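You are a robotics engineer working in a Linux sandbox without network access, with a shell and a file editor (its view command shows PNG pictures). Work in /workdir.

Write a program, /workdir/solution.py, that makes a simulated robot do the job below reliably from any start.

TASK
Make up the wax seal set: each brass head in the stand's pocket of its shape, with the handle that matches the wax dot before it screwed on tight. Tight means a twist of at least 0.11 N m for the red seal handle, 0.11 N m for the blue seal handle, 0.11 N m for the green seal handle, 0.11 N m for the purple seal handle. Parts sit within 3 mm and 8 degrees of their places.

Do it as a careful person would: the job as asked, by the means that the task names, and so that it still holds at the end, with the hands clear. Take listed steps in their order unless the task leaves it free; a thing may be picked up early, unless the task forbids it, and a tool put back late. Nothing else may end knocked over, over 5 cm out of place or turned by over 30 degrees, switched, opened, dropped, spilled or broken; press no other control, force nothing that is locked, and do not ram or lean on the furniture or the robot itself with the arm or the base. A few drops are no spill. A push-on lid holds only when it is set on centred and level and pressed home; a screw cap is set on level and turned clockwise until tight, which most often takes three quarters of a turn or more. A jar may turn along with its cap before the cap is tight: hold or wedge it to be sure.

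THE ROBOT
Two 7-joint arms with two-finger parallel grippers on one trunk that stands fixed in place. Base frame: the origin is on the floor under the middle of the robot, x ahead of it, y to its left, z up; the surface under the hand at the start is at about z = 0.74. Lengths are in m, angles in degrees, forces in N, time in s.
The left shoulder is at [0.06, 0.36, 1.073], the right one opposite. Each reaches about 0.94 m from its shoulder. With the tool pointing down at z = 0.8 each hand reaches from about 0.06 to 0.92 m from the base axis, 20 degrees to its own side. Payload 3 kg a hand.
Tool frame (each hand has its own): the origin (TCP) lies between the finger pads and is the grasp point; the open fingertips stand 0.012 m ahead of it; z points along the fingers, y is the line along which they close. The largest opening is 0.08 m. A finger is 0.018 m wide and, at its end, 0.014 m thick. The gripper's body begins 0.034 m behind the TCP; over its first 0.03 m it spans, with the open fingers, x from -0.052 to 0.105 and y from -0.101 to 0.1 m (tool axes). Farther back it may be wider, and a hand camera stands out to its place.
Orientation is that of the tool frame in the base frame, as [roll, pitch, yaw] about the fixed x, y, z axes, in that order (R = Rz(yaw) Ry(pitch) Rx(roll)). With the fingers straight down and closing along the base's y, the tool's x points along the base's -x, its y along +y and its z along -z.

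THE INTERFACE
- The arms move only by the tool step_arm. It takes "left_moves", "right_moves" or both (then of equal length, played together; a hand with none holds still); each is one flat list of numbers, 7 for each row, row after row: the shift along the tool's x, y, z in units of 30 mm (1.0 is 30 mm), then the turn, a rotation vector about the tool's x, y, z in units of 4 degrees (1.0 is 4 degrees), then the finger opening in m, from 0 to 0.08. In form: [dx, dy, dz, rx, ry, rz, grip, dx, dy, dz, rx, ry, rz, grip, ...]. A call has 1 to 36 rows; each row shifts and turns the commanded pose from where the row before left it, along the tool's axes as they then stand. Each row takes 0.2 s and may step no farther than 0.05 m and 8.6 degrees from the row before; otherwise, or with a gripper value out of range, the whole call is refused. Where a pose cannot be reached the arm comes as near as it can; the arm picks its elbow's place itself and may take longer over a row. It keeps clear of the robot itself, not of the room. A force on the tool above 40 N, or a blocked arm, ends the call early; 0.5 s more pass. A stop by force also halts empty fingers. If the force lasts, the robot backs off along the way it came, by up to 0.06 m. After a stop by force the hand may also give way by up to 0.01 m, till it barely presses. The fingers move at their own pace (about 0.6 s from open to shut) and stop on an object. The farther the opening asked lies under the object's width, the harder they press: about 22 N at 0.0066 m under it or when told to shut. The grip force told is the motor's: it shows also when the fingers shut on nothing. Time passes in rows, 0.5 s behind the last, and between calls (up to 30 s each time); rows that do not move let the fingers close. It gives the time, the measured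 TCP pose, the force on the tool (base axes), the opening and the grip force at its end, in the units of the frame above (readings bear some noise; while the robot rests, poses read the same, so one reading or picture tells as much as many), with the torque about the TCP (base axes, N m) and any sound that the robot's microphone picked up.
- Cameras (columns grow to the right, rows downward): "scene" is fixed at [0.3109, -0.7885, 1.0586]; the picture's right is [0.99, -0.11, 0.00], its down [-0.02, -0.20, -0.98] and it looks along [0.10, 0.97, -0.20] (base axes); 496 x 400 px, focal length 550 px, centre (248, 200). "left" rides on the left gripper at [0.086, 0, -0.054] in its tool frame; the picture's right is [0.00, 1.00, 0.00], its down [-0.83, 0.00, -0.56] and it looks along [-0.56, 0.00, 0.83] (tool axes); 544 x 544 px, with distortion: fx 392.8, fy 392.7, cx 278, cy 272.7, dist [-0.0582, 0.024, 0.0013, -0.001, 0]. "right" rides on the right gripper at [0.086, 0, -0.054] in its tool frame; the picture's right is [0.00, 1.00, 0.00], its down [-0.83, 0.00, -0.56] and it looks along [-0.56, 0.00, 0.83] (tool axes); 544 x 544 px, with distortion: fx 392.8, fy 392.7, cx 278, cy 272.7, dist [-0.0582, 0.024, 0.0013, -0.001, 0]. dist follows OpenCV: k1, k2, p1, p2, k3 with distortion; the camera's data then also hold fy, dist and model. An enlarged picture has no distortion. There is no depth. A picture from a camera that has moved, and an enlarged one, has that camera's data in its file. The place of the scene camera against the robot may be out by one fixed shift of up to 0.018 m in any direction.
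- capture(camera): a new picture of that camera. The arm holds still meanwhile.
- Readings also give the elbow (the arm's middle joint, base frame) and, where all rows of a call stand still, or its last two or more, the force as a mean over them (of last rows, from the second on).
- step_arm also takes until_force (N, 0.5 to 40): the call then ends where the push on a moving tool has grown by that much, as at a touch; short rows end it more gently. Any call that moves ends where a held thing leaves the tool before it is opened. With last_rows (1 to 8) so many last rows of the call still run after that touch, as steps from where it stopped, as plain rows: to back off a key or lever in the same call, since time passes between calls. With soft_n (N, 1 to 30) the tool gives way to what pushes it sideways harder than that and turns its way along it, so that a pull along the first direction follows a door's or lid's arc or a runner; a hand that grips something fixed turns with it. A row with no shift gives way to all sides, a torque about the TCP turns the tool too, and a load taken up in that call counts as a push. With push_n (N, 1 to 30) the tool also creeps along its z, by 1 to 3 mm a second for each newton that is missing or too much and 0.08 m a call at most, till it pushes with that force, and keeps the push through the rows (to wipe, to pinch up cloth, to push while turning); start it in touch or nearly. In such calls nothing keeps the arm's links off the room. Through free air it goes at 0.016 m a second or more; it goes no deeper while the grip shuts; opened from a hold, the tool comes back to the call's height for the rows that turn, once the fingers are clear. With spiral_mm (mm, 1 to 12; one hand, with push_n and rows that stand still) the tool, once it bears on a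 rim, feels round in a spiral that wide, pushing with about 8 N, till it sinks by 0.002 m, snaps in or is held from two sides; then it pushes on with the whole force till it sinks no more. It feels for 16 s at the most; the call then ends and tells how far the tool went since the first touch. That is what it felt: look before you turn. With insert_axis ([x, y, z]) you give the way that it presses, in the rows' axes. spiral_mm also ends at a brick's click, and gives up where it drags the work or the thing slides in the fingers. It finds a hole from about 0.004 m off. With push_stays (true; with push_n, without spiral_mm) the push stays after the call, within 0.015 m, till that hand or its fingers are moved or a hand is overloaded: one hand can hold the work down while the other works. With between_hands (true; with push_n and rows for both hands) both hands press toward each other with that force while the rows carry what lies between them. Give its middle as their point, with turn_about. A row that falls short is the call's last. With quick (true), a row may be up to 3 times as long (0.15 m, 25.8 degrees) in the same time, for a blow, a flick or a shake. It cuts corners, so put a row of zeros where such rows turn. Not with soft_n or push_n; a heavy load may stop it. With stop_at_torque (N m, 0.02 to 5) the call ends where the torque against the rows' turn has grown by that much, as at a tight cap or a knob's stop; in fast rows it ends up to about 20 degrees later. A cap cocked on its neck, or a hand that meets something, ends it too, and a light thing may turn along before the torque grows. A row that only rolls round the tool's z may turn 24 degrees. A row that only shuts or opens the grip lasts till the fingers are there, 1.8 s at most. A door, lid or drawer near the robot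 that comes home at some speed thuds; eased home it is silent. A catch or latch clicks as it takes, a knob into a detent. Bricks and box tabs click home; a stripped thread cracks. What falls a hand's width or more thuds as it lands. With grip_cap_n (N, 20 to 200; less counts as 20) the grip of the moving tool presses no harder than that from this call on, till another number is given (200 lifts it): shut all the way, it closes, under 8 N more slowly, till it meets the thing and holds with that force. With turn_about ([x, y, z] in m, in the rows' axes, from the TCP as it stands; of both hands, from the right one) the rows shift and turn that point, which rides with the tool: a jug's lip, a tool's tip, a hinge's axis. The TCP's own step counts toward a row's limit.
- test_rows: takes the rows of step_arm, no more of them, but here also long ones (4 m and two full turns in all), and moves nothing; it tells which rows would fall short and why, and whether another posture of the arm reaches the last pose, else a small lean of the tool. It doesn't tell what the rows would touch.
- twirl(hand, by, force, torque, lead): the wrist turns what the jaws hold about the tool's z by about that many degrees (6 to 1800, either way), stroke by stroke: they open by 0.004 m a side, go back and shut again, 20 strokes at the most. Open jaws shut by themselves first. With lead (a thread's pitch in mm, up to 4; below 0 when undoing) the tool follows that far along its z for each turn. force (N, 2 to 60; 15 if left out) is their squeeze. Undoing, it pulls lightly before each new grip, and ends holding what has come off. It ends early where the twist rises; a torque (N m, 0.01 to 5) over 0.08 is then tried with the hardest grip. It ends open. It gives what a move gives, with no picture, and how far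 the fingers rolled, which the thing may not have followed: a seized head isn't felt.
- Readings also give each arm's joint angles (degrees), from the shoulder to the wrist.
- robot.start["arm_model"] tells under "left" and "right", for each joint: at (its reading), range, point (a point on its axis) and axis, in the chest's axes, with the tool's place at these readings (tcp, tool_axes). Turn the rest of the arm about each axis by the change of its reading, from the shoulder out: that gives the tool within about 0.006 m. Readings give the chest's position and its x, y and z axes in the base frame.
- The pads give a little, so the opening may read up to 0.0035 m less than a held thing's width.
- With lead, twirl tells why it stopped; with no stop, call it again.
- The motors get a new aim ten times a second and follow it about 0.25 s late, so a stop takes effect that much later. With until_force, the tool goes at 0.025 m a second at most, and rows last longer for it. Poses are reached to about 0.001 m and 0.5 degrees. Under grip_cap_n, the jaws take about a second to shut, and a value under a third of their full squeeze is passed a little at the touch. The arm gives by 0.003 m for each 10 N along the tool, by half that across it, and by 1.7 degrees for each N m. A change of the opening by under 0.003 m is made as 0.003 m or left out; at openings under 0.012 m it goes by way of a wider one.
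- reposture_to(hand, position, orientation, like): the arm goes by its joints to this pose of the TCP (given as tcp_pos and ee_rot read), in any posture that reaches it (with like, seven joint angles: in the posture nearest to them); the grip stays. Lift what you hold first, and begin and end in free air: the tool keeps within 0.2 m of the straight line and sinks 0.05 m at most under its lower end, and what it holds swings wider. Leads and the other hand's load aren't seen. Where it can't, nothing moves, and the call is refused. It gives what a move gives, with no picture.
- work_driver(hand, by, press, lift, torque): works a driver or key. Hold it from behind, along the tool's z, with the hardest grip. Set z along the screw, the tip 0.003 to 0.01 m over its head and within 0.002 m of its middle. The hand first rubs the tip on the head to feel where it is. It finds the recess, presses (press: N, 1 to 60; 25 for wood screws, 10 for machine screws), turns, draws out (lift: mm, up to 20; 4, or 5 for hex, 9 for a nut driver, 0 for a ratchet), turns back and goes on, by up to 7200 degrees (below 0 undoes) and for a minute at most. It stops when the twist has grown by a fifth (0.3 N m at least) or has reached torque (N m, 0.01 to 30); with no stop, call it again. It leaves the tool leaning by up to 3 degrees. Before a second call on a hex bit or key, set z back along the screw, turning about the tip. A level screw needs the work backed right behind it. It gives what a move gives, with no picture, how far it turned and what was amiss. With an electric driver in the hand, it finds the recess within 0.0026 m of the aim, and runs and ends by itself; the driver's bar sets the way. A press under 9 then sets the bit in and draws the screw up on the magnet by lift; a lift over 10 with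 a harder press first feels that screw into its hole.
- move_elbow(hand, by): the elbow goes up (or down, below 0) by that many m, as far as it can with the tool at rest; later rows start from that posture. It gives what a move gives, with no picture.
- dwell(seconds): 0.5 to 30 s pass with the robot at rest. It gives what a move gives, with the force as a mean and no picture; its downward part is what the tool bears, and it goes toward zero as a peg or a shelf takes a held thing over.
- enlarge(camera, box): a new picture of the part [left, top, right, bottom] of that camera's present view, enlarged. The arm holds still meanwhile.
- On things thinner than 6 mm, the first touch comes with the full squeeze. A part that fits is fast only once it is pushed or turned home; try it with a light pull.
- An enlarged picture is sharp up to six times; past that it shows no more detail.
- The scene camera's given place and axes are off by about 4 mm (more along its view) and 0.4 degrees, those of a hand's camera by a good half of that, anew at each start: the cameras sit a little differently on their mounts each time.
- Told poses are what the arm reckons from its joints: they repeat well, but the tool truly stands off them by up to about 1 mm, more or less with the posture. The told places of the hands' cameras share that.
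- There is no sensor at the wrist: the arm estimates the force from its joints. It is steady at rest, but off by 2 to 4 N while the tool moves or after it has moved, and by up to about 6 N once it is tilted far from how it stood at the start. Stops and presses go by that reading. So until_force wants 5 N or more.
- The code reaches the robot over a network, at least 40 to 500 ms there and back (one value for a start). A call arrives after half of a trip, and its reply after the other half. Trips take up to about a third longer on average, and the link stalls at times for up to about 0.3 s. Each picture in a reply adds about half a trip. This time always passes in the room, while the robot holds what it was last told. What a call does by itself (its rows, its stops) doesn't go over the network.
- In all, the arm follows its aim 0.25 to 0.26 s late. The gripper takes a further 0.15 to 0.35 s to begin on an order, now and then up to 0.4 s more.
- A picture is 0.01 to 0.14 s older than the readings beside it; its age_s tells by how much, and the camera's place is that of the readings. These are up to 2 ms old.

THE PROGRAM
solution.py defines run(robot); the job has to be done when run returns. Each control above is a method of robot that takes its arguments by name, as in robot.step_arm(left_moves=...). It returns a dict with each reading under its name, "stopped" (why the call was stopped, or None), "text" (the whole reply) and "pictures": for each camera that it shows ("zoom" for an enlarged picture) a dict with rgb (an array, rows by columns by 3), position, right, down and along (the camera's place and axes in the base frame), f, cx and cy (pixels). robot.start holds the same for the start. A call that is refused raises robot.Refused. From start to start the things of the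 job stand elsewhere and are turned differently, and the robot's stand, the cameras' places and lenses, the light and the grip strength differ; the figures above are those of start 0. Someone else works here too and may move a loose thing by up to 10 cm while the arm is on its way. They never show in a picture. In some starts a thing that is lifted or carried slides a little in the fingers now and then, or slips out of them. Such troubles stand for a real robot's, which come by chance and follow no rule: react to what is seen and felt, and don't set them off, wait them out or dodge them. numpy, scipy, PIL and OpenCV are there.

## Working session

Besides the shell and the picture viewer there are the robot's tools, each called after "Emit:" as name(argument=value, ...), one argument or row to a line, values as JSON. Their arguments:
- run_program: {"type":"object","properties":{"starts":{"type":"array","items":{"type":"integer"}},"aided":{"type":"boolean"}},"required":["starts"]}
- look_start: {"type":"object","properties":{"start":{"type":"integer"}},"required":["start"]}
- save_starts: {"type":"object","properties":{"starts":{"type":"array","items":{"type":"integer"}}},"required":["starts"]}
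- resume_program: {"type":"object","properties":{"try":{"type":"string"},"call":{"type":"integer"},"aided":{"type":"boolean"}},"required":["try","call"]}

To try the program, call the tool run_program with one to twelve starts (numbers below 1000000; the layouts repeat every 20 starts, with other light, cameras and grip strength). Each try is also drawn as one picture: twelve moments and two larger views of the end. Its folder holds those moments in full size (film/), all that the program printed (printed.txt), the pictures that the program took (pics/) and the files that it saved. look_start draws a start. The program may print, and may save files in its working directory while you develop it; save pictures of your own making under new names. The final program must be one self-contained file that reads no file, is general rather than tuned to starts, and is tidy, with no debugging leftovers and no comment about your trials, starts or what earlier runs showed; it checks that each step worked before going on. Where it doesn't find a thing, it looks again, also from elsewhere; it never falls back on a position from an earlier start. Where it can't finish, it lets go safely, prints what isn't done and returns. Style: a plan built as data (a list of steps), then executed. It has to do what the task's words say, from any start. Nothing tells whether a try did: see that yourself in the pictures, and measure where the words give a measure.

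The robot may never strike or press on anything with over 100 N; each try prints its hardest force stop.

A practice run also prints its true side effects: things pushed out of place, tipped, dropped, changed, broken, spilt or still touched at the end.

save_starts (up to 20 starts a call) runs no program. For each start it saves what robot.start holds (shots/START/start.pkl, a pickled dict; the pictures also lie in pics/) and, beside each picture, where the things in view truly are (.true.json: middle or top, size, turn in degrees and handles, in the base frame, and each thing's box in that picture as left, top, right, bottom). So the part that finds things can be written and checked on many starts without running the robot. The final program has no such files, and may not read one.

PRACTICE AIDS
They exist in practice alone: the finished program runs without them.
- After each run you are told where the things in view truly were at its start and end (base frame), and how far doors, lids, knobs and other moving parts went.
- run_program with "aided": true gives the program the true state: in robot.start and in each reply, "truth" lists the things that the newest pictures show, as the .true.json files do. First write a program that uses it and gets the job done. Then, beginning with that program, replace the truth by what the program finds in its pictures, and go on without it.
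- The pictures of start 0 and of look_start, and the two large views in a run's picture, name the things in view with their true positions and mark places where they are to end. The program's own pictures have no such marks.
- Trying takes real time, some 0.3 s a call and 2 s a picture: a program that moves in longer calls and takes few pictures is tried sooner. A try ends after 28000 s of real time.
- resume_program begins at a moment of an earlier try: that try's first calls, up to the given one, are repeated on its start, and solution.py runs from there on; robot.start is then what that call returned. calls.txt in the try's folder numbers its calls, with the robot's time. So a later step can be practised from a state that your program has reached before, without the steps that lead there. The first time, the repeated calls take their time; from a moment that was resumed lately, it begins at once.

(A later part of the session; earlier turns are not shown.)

View /workdir/v/g0.png

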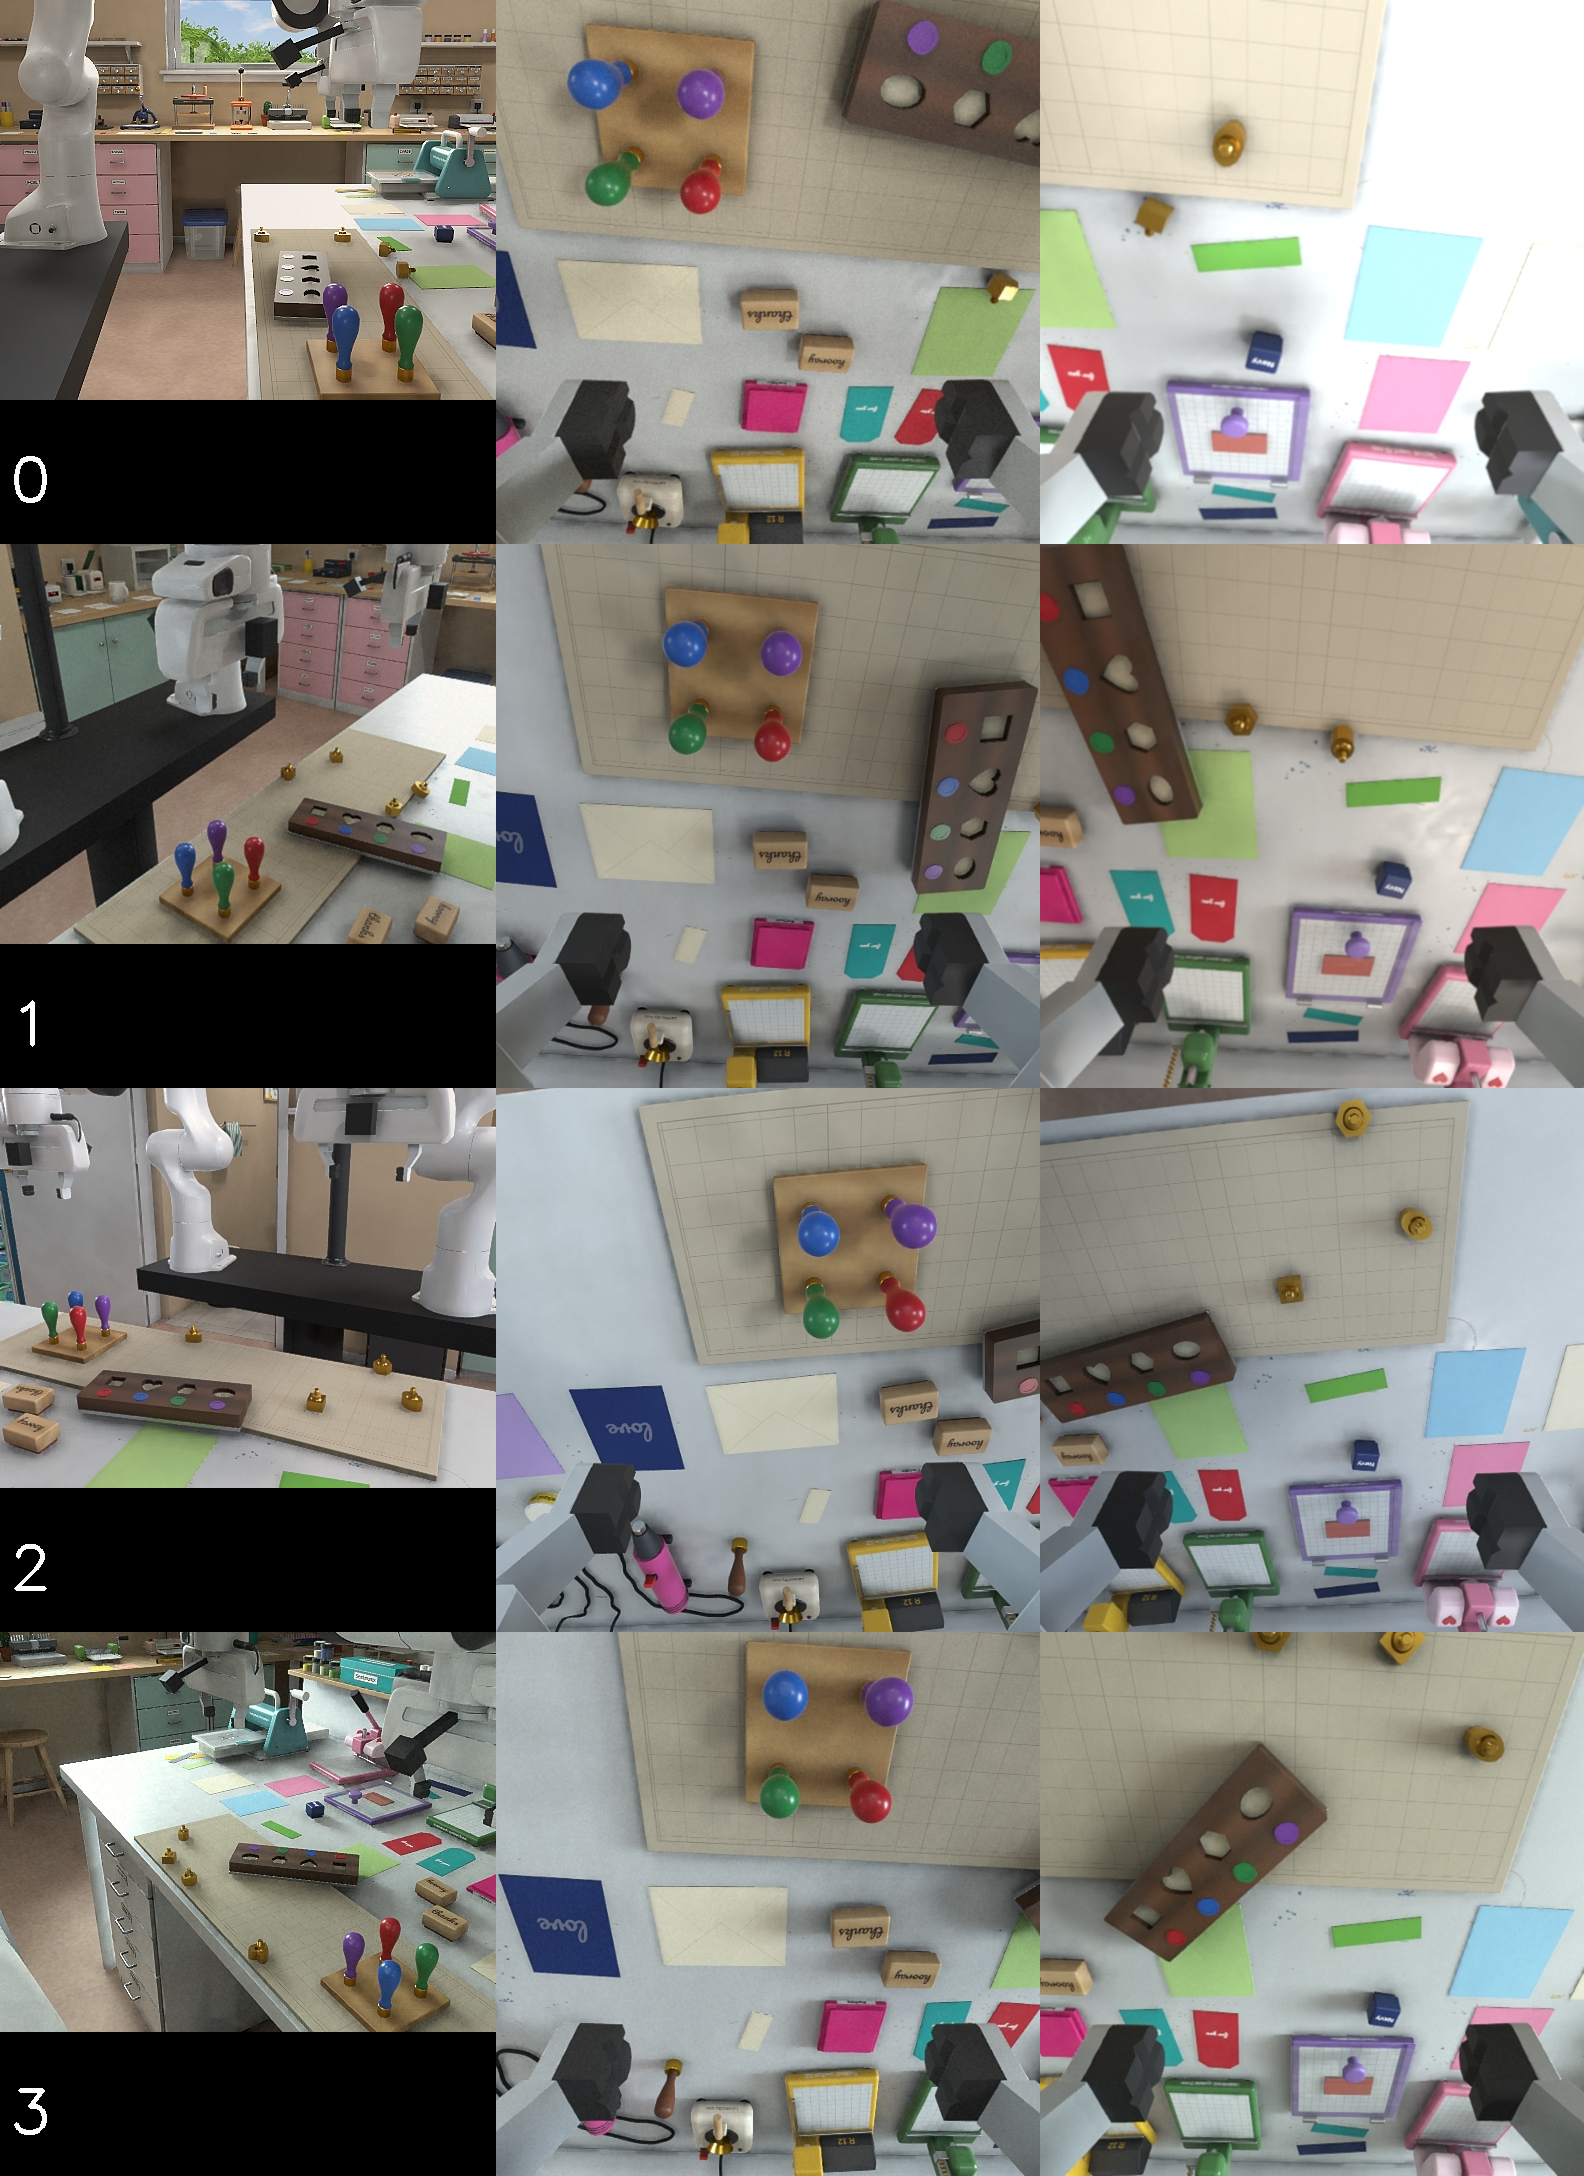

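View /workdir/v/g1.png

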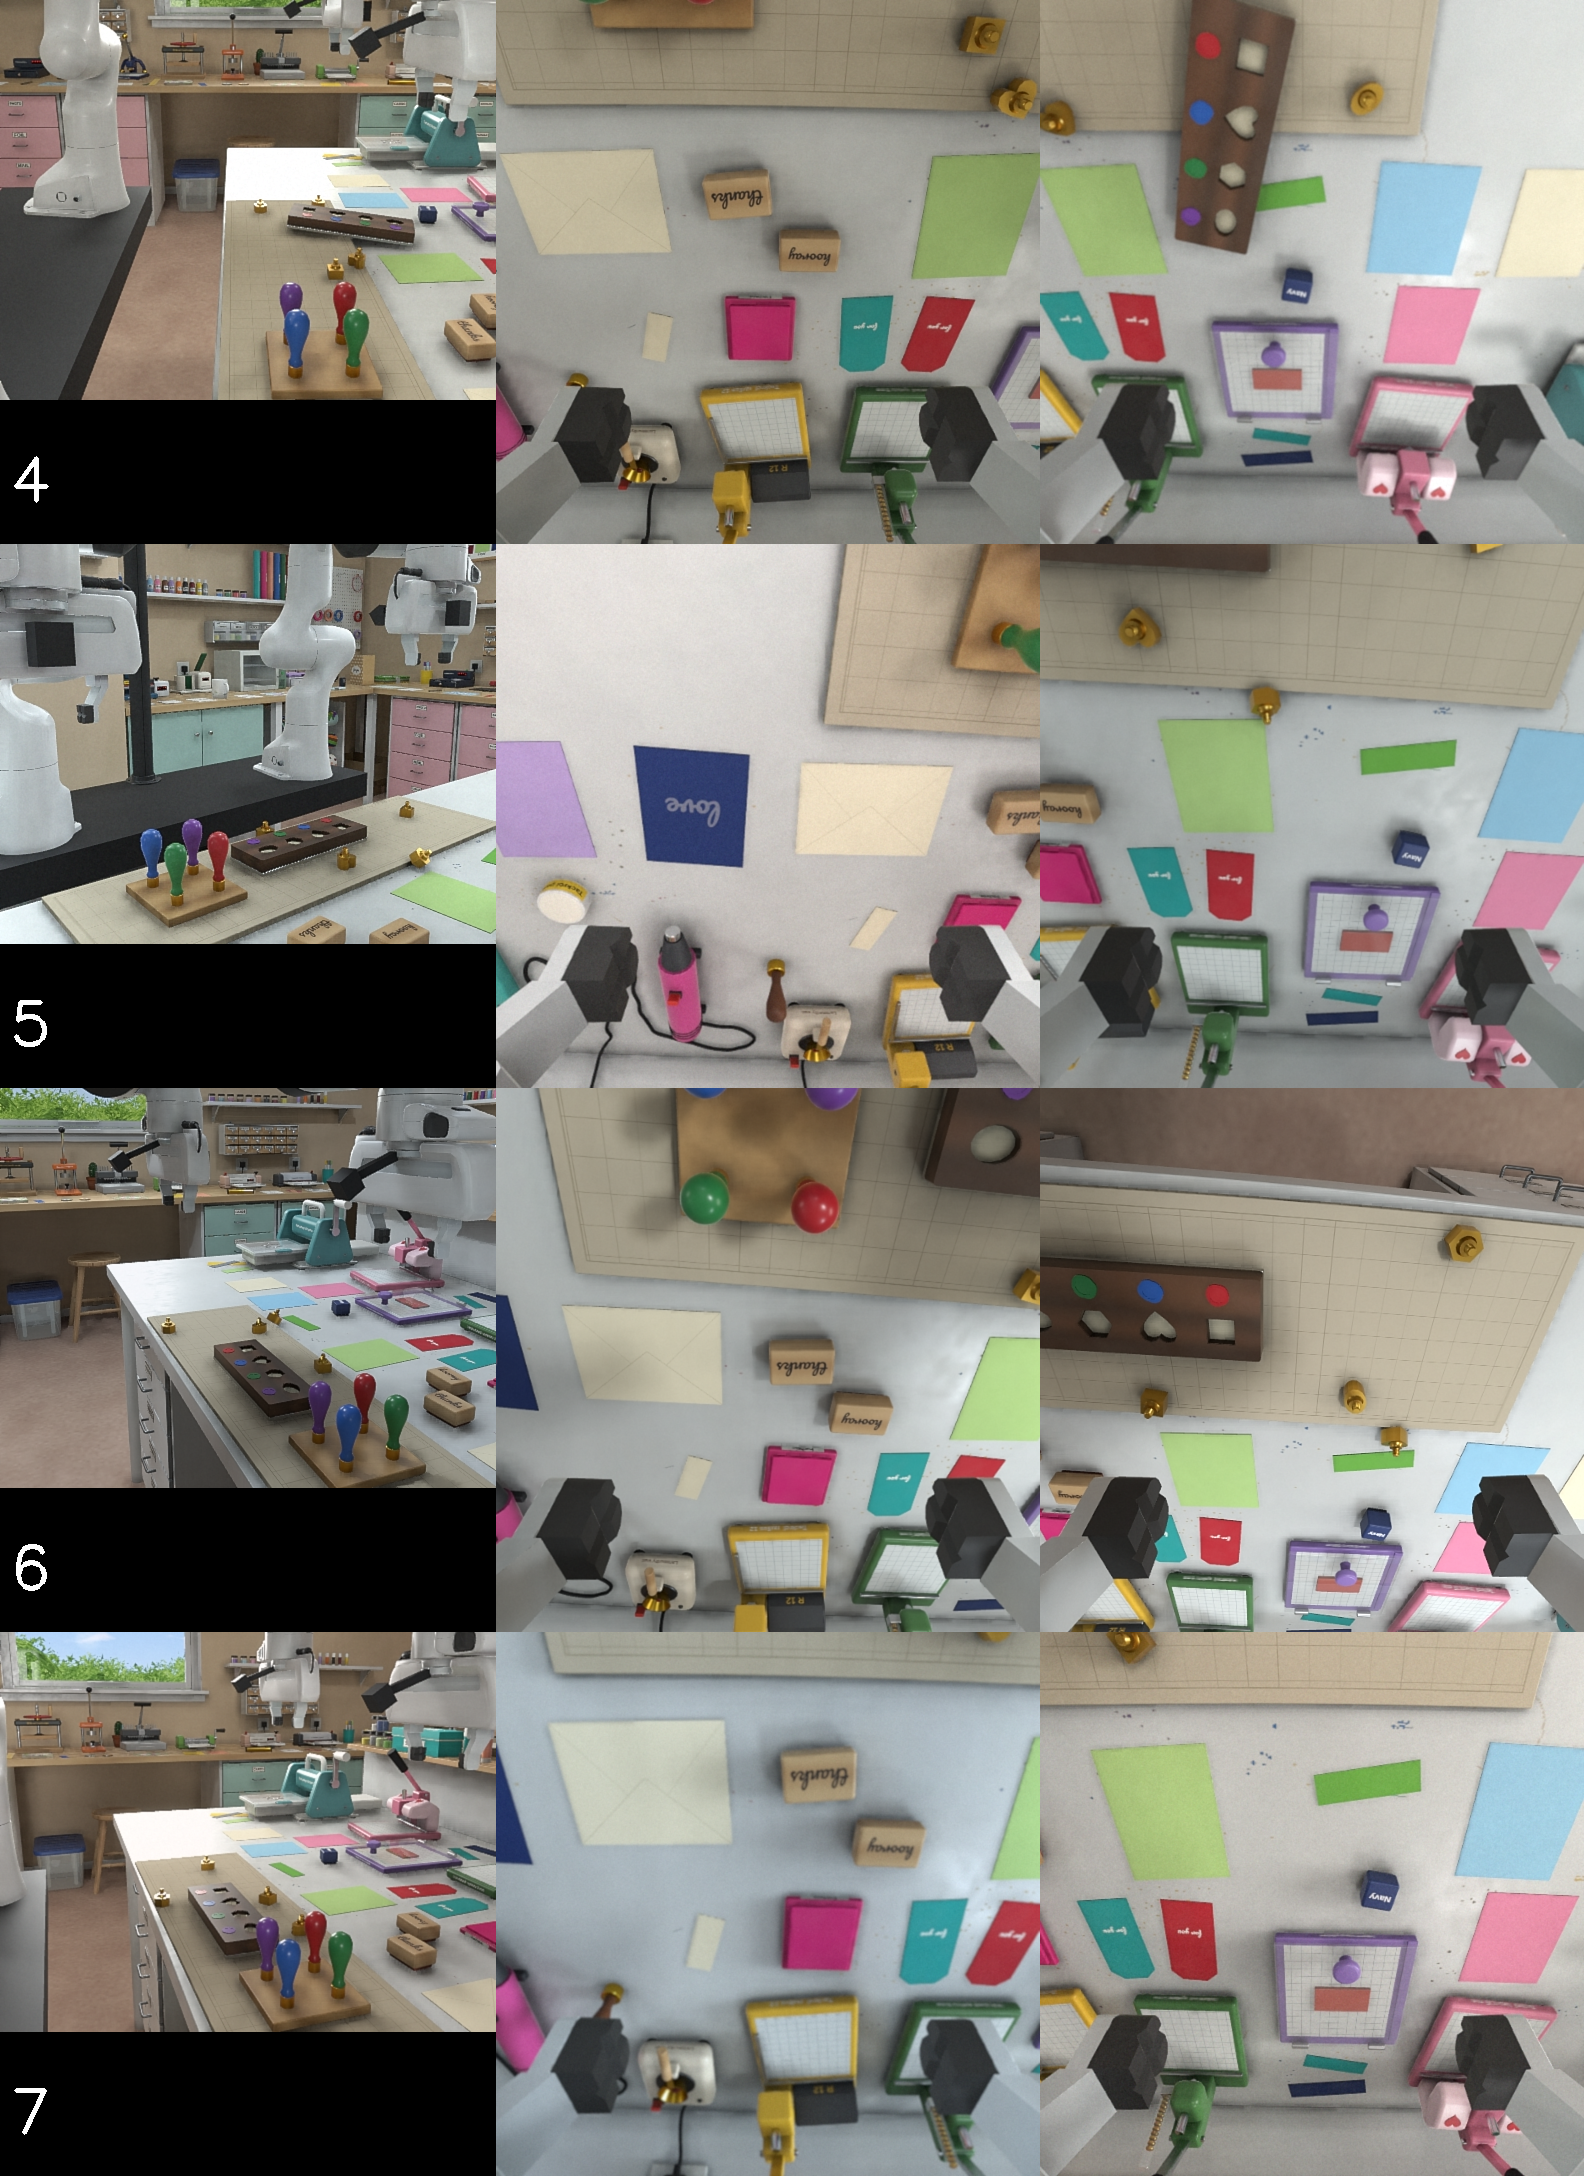

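View /workdir/v/g2.png

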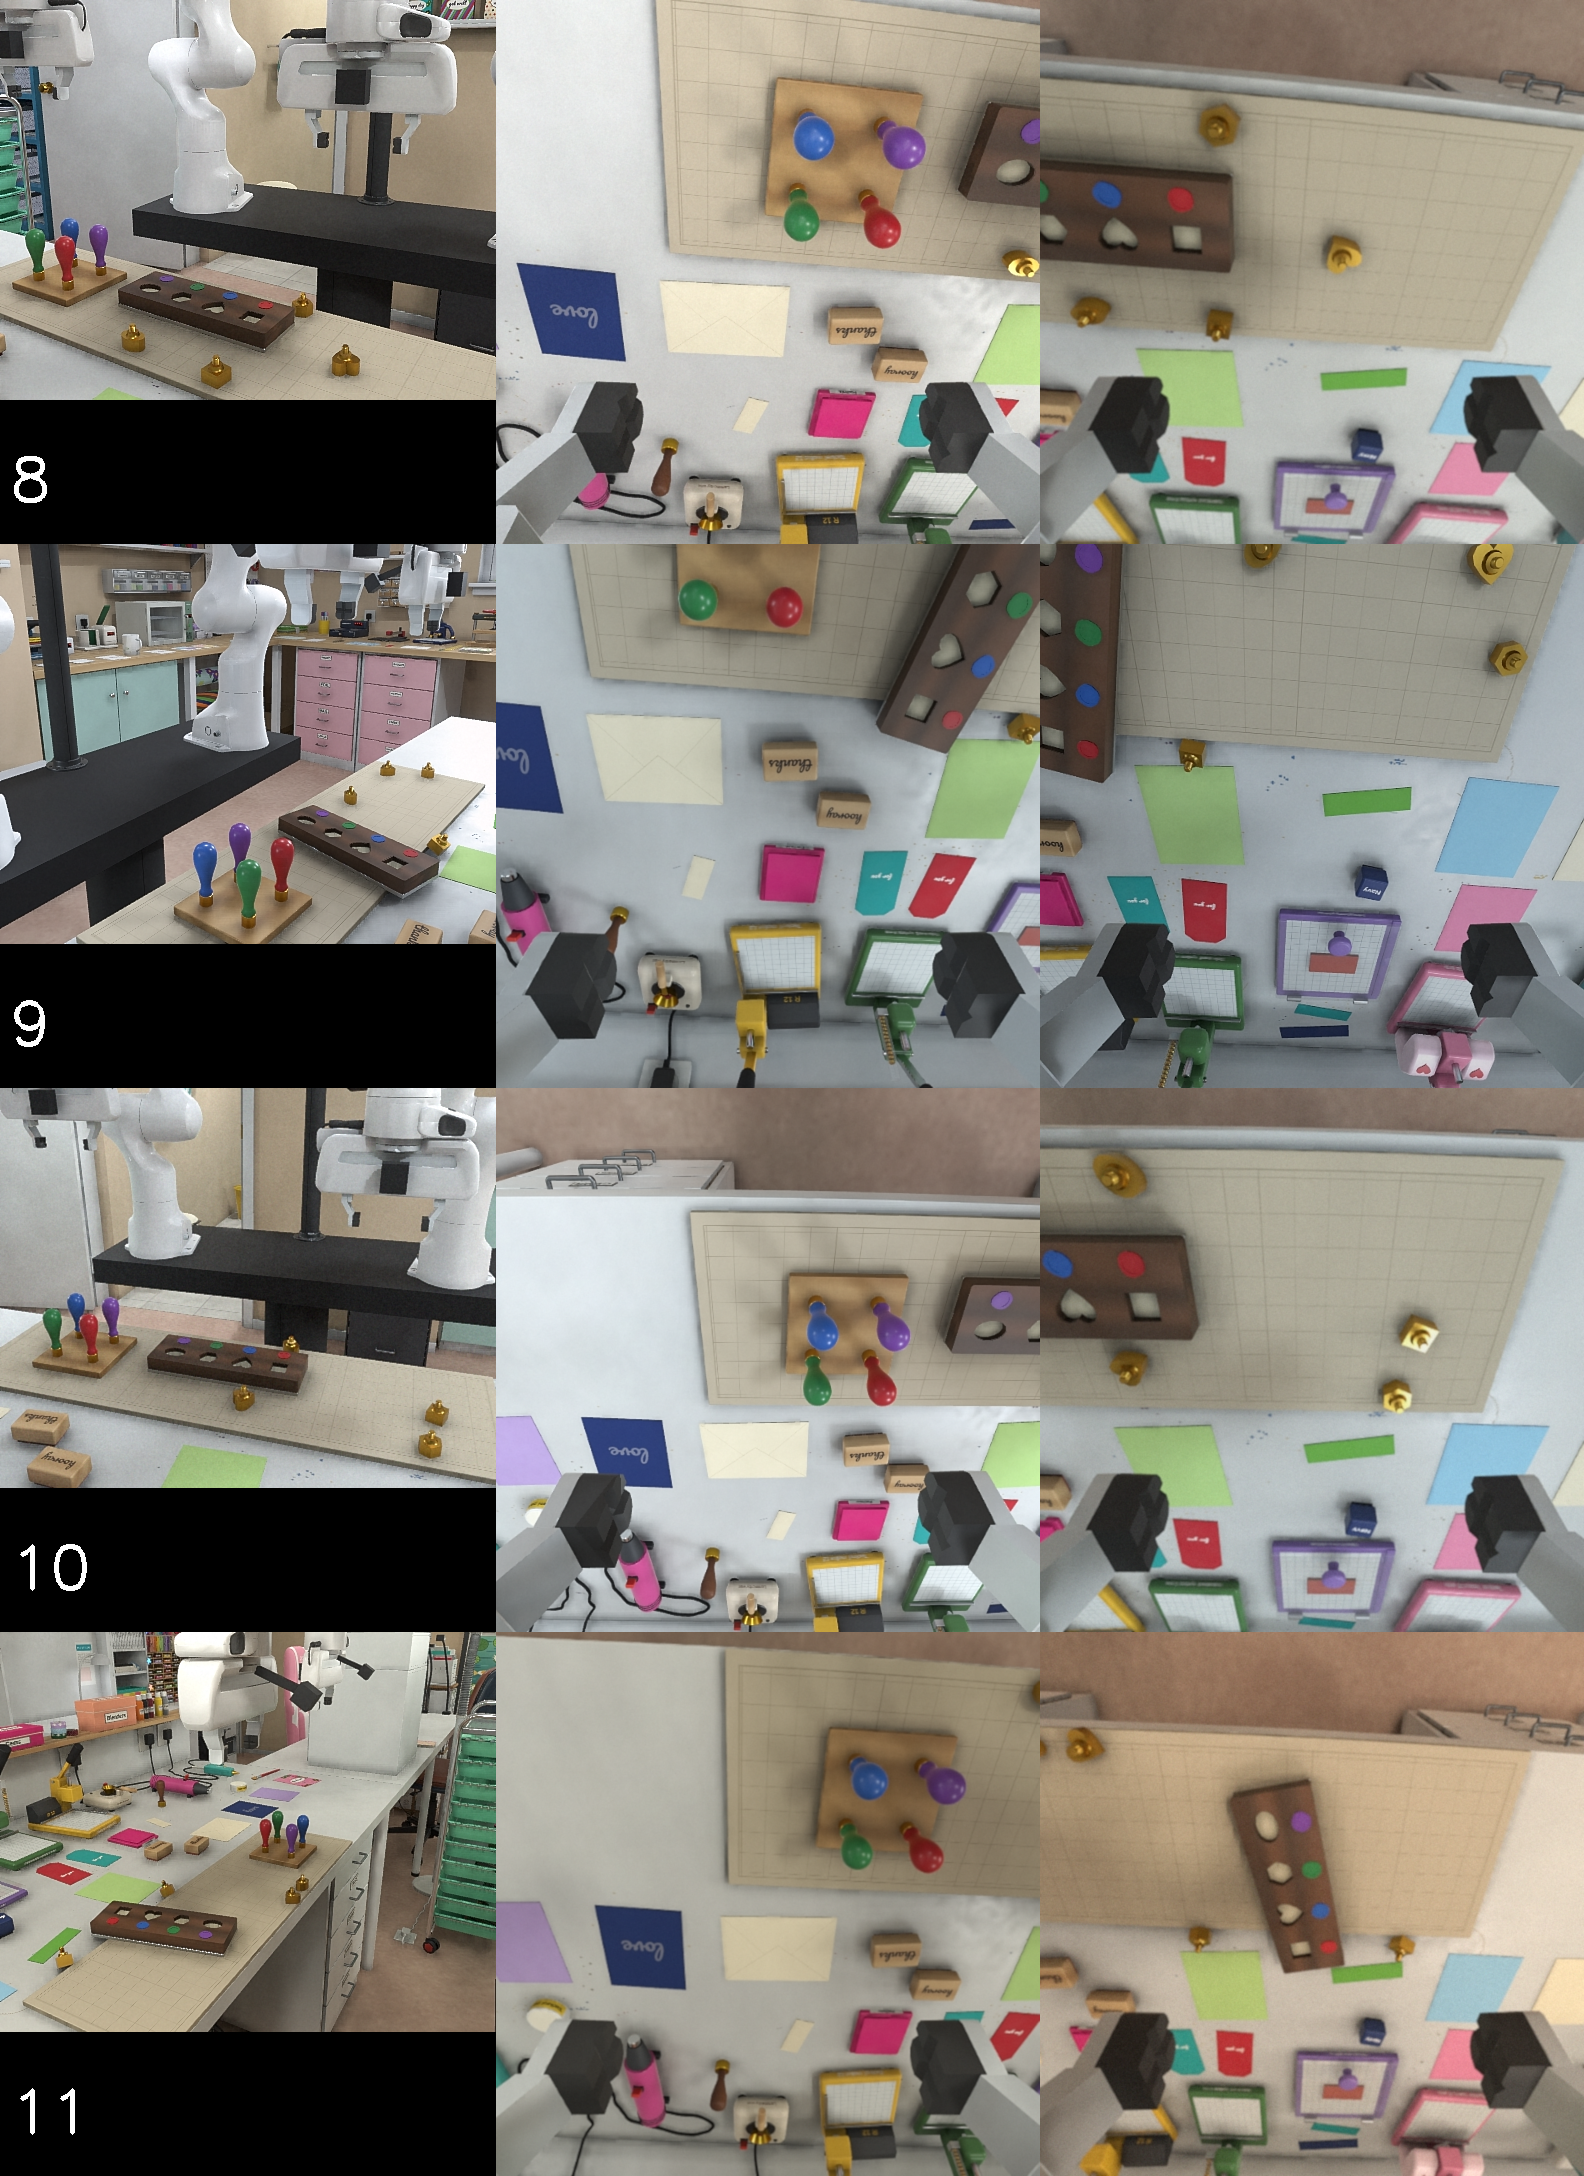

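```bash
cd /workdir; mkdir -p dev; cat > dev/base.py <<'E'
import numpy as np, pickle, time
from scipy.spatial.transform import Rotation as Rot
np.set_printoptions(precision=4,suppress=True,linewidth=200)
def down(yaw=0.,tilt=0.):
    return Rot.from_euler('z',yaw,degrees=True).as_matrix()@np.diag([-1.,1,-1])@Rot.from_euler('y',tilt,degrees=True).as_matrix()
class B:
    def __init__(s,robot):
        s.r=robot; s.last=robot.start; s.grip={h:robot.start[h+'_opening'] for h in('left','right')}; s.shots=[]
        s.grip={h:min(0.08,v) for h,v in s.grip.items()}
    def pose(s,h):
        return np.array(s.last[h+'_tcp_pos']),Rot.from_euler('xyz',s.last[h+'_ee_rot'],degrees=True).as_matrix()
    def call(s,name,**k):
        t=time.time(); r=getattr(s.r,name)(**k)
        if 'left_tcp_pos' in r: s.last=r
        return r
    def rows(s,h,p,R,grip,step=0.03,turn=7.):
        p0,R0=s.pose(h); rv=Rot.from_matrix(R0.T@R).as_rotvec(degrees=True)
        n=max(1,int(np.ceil(max(np.linalg.norm(p-p0)/step,np.linalg.norm(rv)/turn))))
        out=[];Rc=R0
        for i in range(n):
            out+= list(Rc.T@(p-p0)/n/0.03)+list(rv/n/4)+[grip]
            Rc=Rc@Rot.from_rotvec(rv/n,degrees=True).as_matrix()
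        return [float(x) for x in out]
    def go(s,h,p,R=None,grip=None,step=0.03,turn=7.,**k):
        if R is None:R=s.pose(h)[1]
        if grip is not None:s.grip[h]=grip
        p=np.array(p,float)
        rows=s.rows(h,p,R,s.grip[h],step,turn)
        for i in range(0,len(rows),7*36):
            r=s.call('step_arm',**{h+'_moves':rows[i:i+7*36]},**k)
            if r['stopped']:break
        q,Q=s.pose(h)
        print(h,'go',p,'err',(q-p)*1e3,Rot.from_matrix(R.T@Q).as_rotvec(degrees=True),'F',r[h+'_contact_force'],'M',r[h+'_moment'],'op',r[h+'_opening'],r[h+'_grip_force'],r['stopped'],list(r['pictures']),'t',r['time_s'])
        return r
    def keep(s,r,tag):
        s.shots.append((tag,r))
    def zoom(s,h,P,half,tag=''):
        p,R=s.pose(h); c=p+R@[0.086,0,-0.054]; d=R.T@(np.array(P)-c)
        x=d[1];y=d@[-0.8264,0,-0.563];z=d@[-0.563,0,0.8264]
        u=278+392.8*x/z;v=272.7+392.8*y/z;w=392.8*half/z
        r=s.call('enlarge',camera=h,box=[int(max(0,u-w)),int(max(0,v-w)),int(min(543,u+w)),int(min(543,v+w))]); s.keep(r,tag); return r
    def save(s,n='shots.pkl'):
        pickle.dump(s.shots,open(n,'wb'))
def truth(r,name):
    for t in r['truth']:
        if name in t['name']: return t
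E
cat > dev/e1.py <<'E'
def run(robot):
    import os; print(os.getcwd(),os.listdir('.'),os.path.exists('/workdir/dev'))
    b=B(robot)
    print(robot.start['truth'][:3])
    def view(h,P,yaw,tilt,half,tag,d=0.0735,full=False):
        R=down(yaw,tilt); p=np.array(P)-R[:,2]*d
        r=b.go(h,p,R); b.keep(r,tag+'_move')
        if full: b.keep(b.call('capture',camera=h),tag+'_full')
        r=b.zoom(h,P,half,tag); return r
    for n,P in [('oval',[0.615,0.242,0.764]),('heart',[0.451,0.262,0.764]),('sq',[0.683,0.167,0.751]),('hex',[0.67,0.046,0.753])]:
        r=view('left',P,0,0,0.03,n+'a',full=True)
        r=view('left',P,0,34,0.03,n+'b')
        r=view('left',P,-70,-20,0.03,n+'c',d=0.09)
    print(r['text']); print({k:v for k,v in r['pictures']['zoom'].items() if k!='rgb'},r['pictures']['zoom']['rgb'].shape)
    b.go('left',[0.5,0.35,1.0],down())
    S=np.array([0.478,-0.016,0.775]);ax=np.array([np.cos(np.radians(-102)),np.sin(np.radians(-102)),0])
    b.go('right',[0.5,-0.05,0.98],down())
    for i in range(4):
        view('right',S+ax*(i-1.5)*0.055,0,34,0.04,'pocket%d'%i,d=0.1)
    view('right',S,0,0,0.1,'stand',d=0.12,full=True)
    b.go('right',[0.5,-0.2,0.98],down())
    view('right',[0.459,-0.301,0.81],0,-15,0.055,'blue',d=0.11,full=True)
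    b.save()
E
cat dev/base.py dev/e1.py > solution.py
```

```text
(no output)
```

Emit:
run_program(
  starts=[0],
  aided=true,
)

```text
start 0: the program ran to its end; ended at 57 s after 45 calls; force stops 0; side effects: none; picture: runs/002_start0/film.png
truly, at the start (base frame, m): wax seal stand middle [0.478, -0.016, 0.762], turned -102.0 degrees; square seal head middle [0.683, 0.167, 0.751], turned 61.0 degrees; heart seal head middle [0.451, 0.262, 0.764], turned -81.0 degrees; hexagon seal head middle [0.67, 0.046, 0.753], turned 81.0 degrees; oval seal head middle [0.615, 0.242, 0.764], turned 159.0 degrees; red seal handle middle [0.529, -0.243, 0.8], turned 174.0 degrees; blue seal handle middle [0.459, -0.301, 0.8], turned 174.0 degrees; green seal handle middle [0.523, -0.307, 0.8], turned 174.0 degrees; purple seal handle middle [0.466, -0.237, 0.8], turned 174.0 degrees; handle peg holder middle [0.494, -0.272, 0.76], turned -96.0 degrees; card scrap middle [0.724, 0.242, 0.741], turned -176.0 degrees; card blank middle [0.769, 0.398, 0.741], turned -97.0 degrees; beige project mat middle [0.518, -0.038, 0.744], turned -96.0 degrees; rubber stamp middle [0.691, -0.197, 0.753], turned -89.0 degrees; ink cube middle [0.835, 0.251, 0.755], turned -106.0 degrees; rubber stamp middle [0.758, -0.133, 0.753], turned -95.0 degrees
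truly, at the end (base frame, m): wax seal stand middle [0.478, -0.016, 0.762], turned -102.0 degrees; square seal head middle [0.683, 0.167, 0.751], turned 61.0 degrees; heart seal head middle [0.451, 0.262, 0.764], turned -81.0 degrees; hexagon seal head middle [0.67, 0.046, 0.753], turned 81.0 degrees; oval seal head middle [0.615, 0.242, 0.764], turned 159.0 degrees; red seal handle middle [0.529, -0.243, 0.8], turned 174.0 degrees; blue seal handle middle [0.459, -0.301, 0.8], turned 174.0 degrees; green seal handle middle [0.523, -0.307, 0.8], turned 174.0 degrees; purple seal handle middle [0.466, -0.237, 0.8], turned 174.0 degrees; handle peg holder middle [0.494, -0.272, 0.76], turned -96.0 degrees; envelope middle [0.697, -0.348, 0.741], turned -94.0 degrees; rubber stamp middle [0.691, -0.197, 0.753], turned -89.0 degrees; beige project mat middle [0.518, -0.038, 0.744], turned -96.0 degrees; card scrap middle [0.724, 0.242, 0.741], turned -176.0 degrees; card blank middle [0.769, 0.398, 0.741], turned -97.0 degrees; powdered card middle [0.689, -0.529, 0.741], turned -98.0 degrees
truly, parts that move: stamp platform lid turns from 0 (shut) to 168 (open) degrees: -0.8 at the start, -0.8 to -0.8 on the way, -0.8 at the end
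-0.3, 1.3] M [-0.02, 0.09, 0.01] op 0.0799 0.0 None [] t 21.1
left go [0.7241 0.167  0.8119] err [-2.3007  1.      0.4657] [ 0.083  -2.2991  0.3421] F [0.8, 0.4, 0.5] M [-0.05, -0.04, 0.17] op 0.0799 0.1 None [] t 23.6
left go [0.6725 0.1959 0.8356] err [-0.572  -1.2254  1.0277] [-0.4343 -0.0997 -0.0943] F [1.1, -2.1, 1.9] M [0.26, 0.22, 0.02] op 0.0799 0.1 None [] t 27.5
left go [0.67   0.046  0.8265] err [ 0.   0.6 -1.1] [ 0.1016  0.5997 -0.3005] F [0.5, -0.2, 0.3] M [-0.12, 0.13, 0.11] op 0.0799 0.1 None [] t 30.8
left go [0.7111 0.046  0.8139] err [-10.1007   0.5      3.0657] [-0.052  -7.1998  0.2652] F [1.5, -3.0, 1.4] M [0.27, -0.18, -0.26] op 0.0799 0.0 None [] t 33.3
left go [0.6595 0.0749 0.8376] err [0.028  0.7746 1.0277] [-0.0342 -0.     -0.094 ] F [1.2, -3.1, -0.4] M [0.48, 0.02, -0.11] op 0.0799 0.1 None [] t 37.2
3.86 times; it has an f, cx and cy of its own
{'position': array([0.6262, 0.1689, 0.8596]), 'right': array([0.9388, 0.3443, 0.0002]), 'down': array([ 0.2012, -0.5489,  0.8114]), 'along': array([ 0.2795, -0.7617, -0.5846]), 'f': 1517.0, 'cx': 275.5, 'cy': 368.3, 'age_s': 0.042} (544, 544, 3)
left go [0.5  0.35 1.  ] err [-0.4 -0.4  0.2] [-0.1005 -0.2998 -0.2003] F [0.1, -0.8, 1.0] M [0.23, -0.11, -0.13] op 0.0799 0.1 None [] t 40.7
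right go [ 0.5  -0.05  0.98] err [-0.4  0.3 -0.1] [0.1    0.0001 0.1   ] F [-0.2, 0.7, -0.7] M [-0.04, 0.06, 0.04] op 0.0799 0.0 None [] t 42.4
right go [0.5511 0.0647 0.8579] err [0.428  0.4028 0.8962] [ 0.0234 -0.0994 -0.332 ] F [-0.9, 1.4, -1.1] M [-0.18, 0.21, -0.01] op 0.0799 0.0 None [] t 44.4
right go [0.5396 0.0109 0.8579] err [-0.7369 -0.3991 -0.9038] [-0.0675 -0.0998  0.2489] F [0.2, 3.5, -1.7] M [-0.2, 0.34, 0.18] op 0.0799 0.1 None [] t 45.8
right go [ 0.5282 -0.0429  0.8579] err [ 0.5983 -0.1009  0.6962] [-0.2561  0.2999  0.0833] F [-0.4, 2.5, -1.7] M [-0.2, 0.41, 0.02] op 0.0799 0.0 None [] t 47.3
right go [ 0.5168 -0.0967  0.8579] err [-0.4666 -0.2028  0.0962] [-0.0325 -0.0996 -0.249 ] F [-0.3, 3.1, -0.9] M [-0.18, 0.36, 0.18] op 0.0799 0.1 None [] t 48.8
right go [ 0.478 -0.016  0.895] err [ 0.5  0.5 -0.3] [0.1998 0.1003 0.1998] F [0.9, 0.1, -2.2] M [0.0, 0.22, 0.09] op 0.0799 0.1 None [] t 51.0
right go [ 0.5  -0.2   0.98] err [-0.2  0.   0.6] [ 0.  -0.  -0.2] F [-0.2, 2.3, -2.4] M [-0.15, -0.07, -0.14] op 0.0799 0.0 None [] t 54.1
right go [ 0.4305 -0.301   0.9163] err [ 0.8701 -0.5    -0.2518] [-0.0042 -0.2003 -0.386 ] F [0.7, 2.3, -2.1] M [-0.27, -0.03, 0.0] op 0.0799 0.0 None [] t 55.8
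```

```bash
cd /workdir; ls runs/002_start0 runs/002_start0/pics; head -c 2500 runs/002_start0/printed.txt; head -20 runs/002_start0/calls.txt | cut -c1-200
```

```text
runs/002_start0:
calls.txt
film
film.png
pics
printed.txt
shots.pkl
solution.py

runs/002_start0/pics:
000_left.json
000_left.png
000_right.json
000_right.png
000_scene.json
000_scene.png
002_left.json
002_left.png
003_zoom.json
003_zoom.png
005_zoom.json
005_zoom.png
008_zoom.json
008_zoom.png
010_left.json
010_left.png
011_zoom.json
011_zoom.png
014_zoom.json
014_zoom.png
016_zoom.json
016_zoom.png
019_left.json
019_left.png
020_zoom.json
020_zoom.png
022_zoom.json
022_zoom.png
025_zoom.json
025_zoom.png
027_left.json
027_left.png
028_zoom.json
028_zoom.png
031_zoom.json
031_zoom.png
033_zoom.json
033_zoom.png
038_zoom.json
038_zoom.png
041_zoom.json
041_zoom.png
043_zoom.json
043_zoom.png
045_zoom.json
045_zoom.png
048_right.json
048_right.png
049_zoom.json
049_zoom.png
052_right.json
052_right.png
053_zoom.json
053_zoom.png
/workdir/runs/002_start0 ['.link', 'solution.py', 'printed.txt', 'pics'] True
[{'name': 'wax seal stand', 'centre': [0.478, -0.016, 0.762], 'size': [0.235, 0.08, 0.026], 'yaw': -102.0, 'tilt': 0, 'foot_top_z': [0.749, 0.775]}, {'name': 'square seal head', 'centre': [0.683, 0.167, 0.751], 'size': [0.023, 0.023, 0.03], 'yaw': 61.0, 'tilt': 90, 'foot_top_z': [0.74, 0.763]}, {'name': 'heart seal head', 'centre': [0.451, 0.262, 0.764], 'size': [0.031, 0.029, 0.03], 'yaw': -81.0, 'tilt': 0, 'foot_top_z': [0.749, 0.779]}]
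left go [0.615  0.242  0.8375] err [ 0.1 -0.4 -0.5] [-0.  0. -0.] F [0.8, -2.8, 0.8] M [0.19, 0.18, 0.18] op 0.0799 0.0 None [] t 2.0
left go [0.6561 0.242  0.8249] err [-0.4007  0.4     1.2657] [-0.1671 -0.3     0.2491] F [0.2, -0.8, 2.3] M [-0.07, -0.28, -0.12] op 0.0799 0.1 None [] t 4.5
left go [0.6045 0.2709 0.8486] err [ 0.228   0.0746 -0.3723] [ 0.0642  0.2993 -0.3768] F [2.9, -1.3, -0.7] M [0.36, 0.23, -0.15] op 0.0799 0.0 None [] t 8.2
left go [0.451  0.262  0.8375] err [-0.4  0.  -0.5] [ 0.2    -0.0003 -0.2   ] F [1.5, 0.7, 2.0] M [-0.03, 0.11, 0.04] op 0.0799 0.0 None [] t 11.5
left go [0.4921 0.262  0.8249] err [ 0.7993 -0.6    -0.0343] [-0.1245  0.3003  0.3308] F [-0.2, -1.3, -0.1] M [0.05, -0.03, 0.02] op 0.0799 0.0 None [] t 14.1
left go [0.4405 0.2909 0.8486] err [-0.272  -0.7254  0.7277] [-0.4632 -0.002   0.3759] F [0.9, -2.7, -0.5] M [0.29, 0.16, -0.19] op 0.0799 0.0 None [] t 17.8
left go [0.683  0.167  0.8245] err [-0.5  1.1 -1.5] [-0.2993  0.4005 -0.199 ] F [1.3, -0.3, 1.3] M [-0.02, 0.09, 0.01] op 0.0799 0.0 None [] t 21.1
left go [0.7241 0.167  0.8119] err [-2.3007  1.      0.4657] [ 0.083  -2.2991  0.3421] F [0.8, 0.4, 0.5] M [-0.05, -0.04, 0.17] op 0.0799 0.1 None [] t 23.6
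left go [0.6725 0.1959 0.8356] err [-0.572  -1.2254  1.0277] [-0.4343 -0.0997 -0.0943] F [1.1, -2.1, 1.9] M [0.26, 0.22, 0.02] op 0.0799 0.1 None [] t 27.5
left go [0.67   0.046  0.8265] err [ 0.   0.6 -1.1] [ 0.1016  0.5997 -0.3005] F [0.5, -0.2, 0.3] M [-0.12, 0.13, 0.11] op 0.0799 0.1 None [] t 30.8
left go [0.7111 0.046  0.8139] err [-10.1007   0.5      3.0657] [-0.052  -7.1998  0.2652] F [1.5, -3.0, 1.4] M [0.27, -0.18, -0.26] op 0.0799 0.0 None [] t 33.3
left go [0.6595 0.0749 0.8376] err [0.028  0.7746 1.0277] [-0.0342 -0.     -0.094 ] F [1.2, -3.1, -0.4] M [0.48, 0.02, -0.11] op 0.0799 0.1 None [] t 37.2
3.86 times; it has an f, cx and cy of its own
{'position': array([0.6262, 0.1689, 0.8596]), 'right': array([0.9388, 0.3443, 0.0002]), 'down':1 2.0 s step_arm
2 2.3 s capture
3 2.6 s enlarge
4 4.5 s step_arm
5 4.8 s enlarge
6 8.2 s step_arm
7 8.5 s enlarge
8 11.5 s step_arm
9 11.7 s capture
10 12.1 s enlarge
11 14.1 s step_arm
12 14.3 s enlarge
13 17.8 s step_arm
14 18.1 s enlarge
15 21.1 s step_arm
16 21.3 s capture
17 21.7 s enlarge
18 23.6 s step_arm
19 23.9 s enlarge
20 27.5 s step_arm
```

```bash
cd /workdir; cat > dev/mont.py <<'E'
import cv2,numpy as np
def mont(ims,cols,path,size=None,labels=None):
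    out=[]
    for i,im in enumerate(ims):
        if im.ndim==2: im=np.dstack([im]*3)
        im=np.ascontiguousarray(im[...,::-1]).astype(np.uint8)
        S=size or 544
        k=S/max(im.shape[:2]); im=cv2.resize(im,None,fx=k,fy=k,interpolation=cv2.INTER_AREA)
        im=cv2.copyMakeBorder(im[:S,:S],0,max(0,S-im.shape[0]),0,max(0,S-im.shape[1]),0)
        if labels: cv2.putText(im,str(labels[i]),(4,16),0,0.5,(0,0,255),1,cv2.LINE_AA)
        out.append(im)
    while len(out)%cols: out.append(np.zeros_like(out[0]))
    cv2.imwrite(path,np.vstack([np.hstack(out[i:i+cols]) for i in range(0,len(out),cols)]))
E
python3 -c "
import pickle,sys; sys.path.insert(0,'dev')
from mont import *
S=pickle.load(open('runs/002_start0/shots.pkl','rb'))
Z=[(t,r['pictures']['zoom']['rgb']) for t,r in S if 'zoom' in r['pictures']]
mont([z[1] for z in Z[:12]],3,'v/a.png',420,[z[0] for z in Z])
mont([z[1] for z in Z[12:]],3,'v/b.png',544,[z[0] for z in Z[12:]])
"
```

```text
(no output)
```

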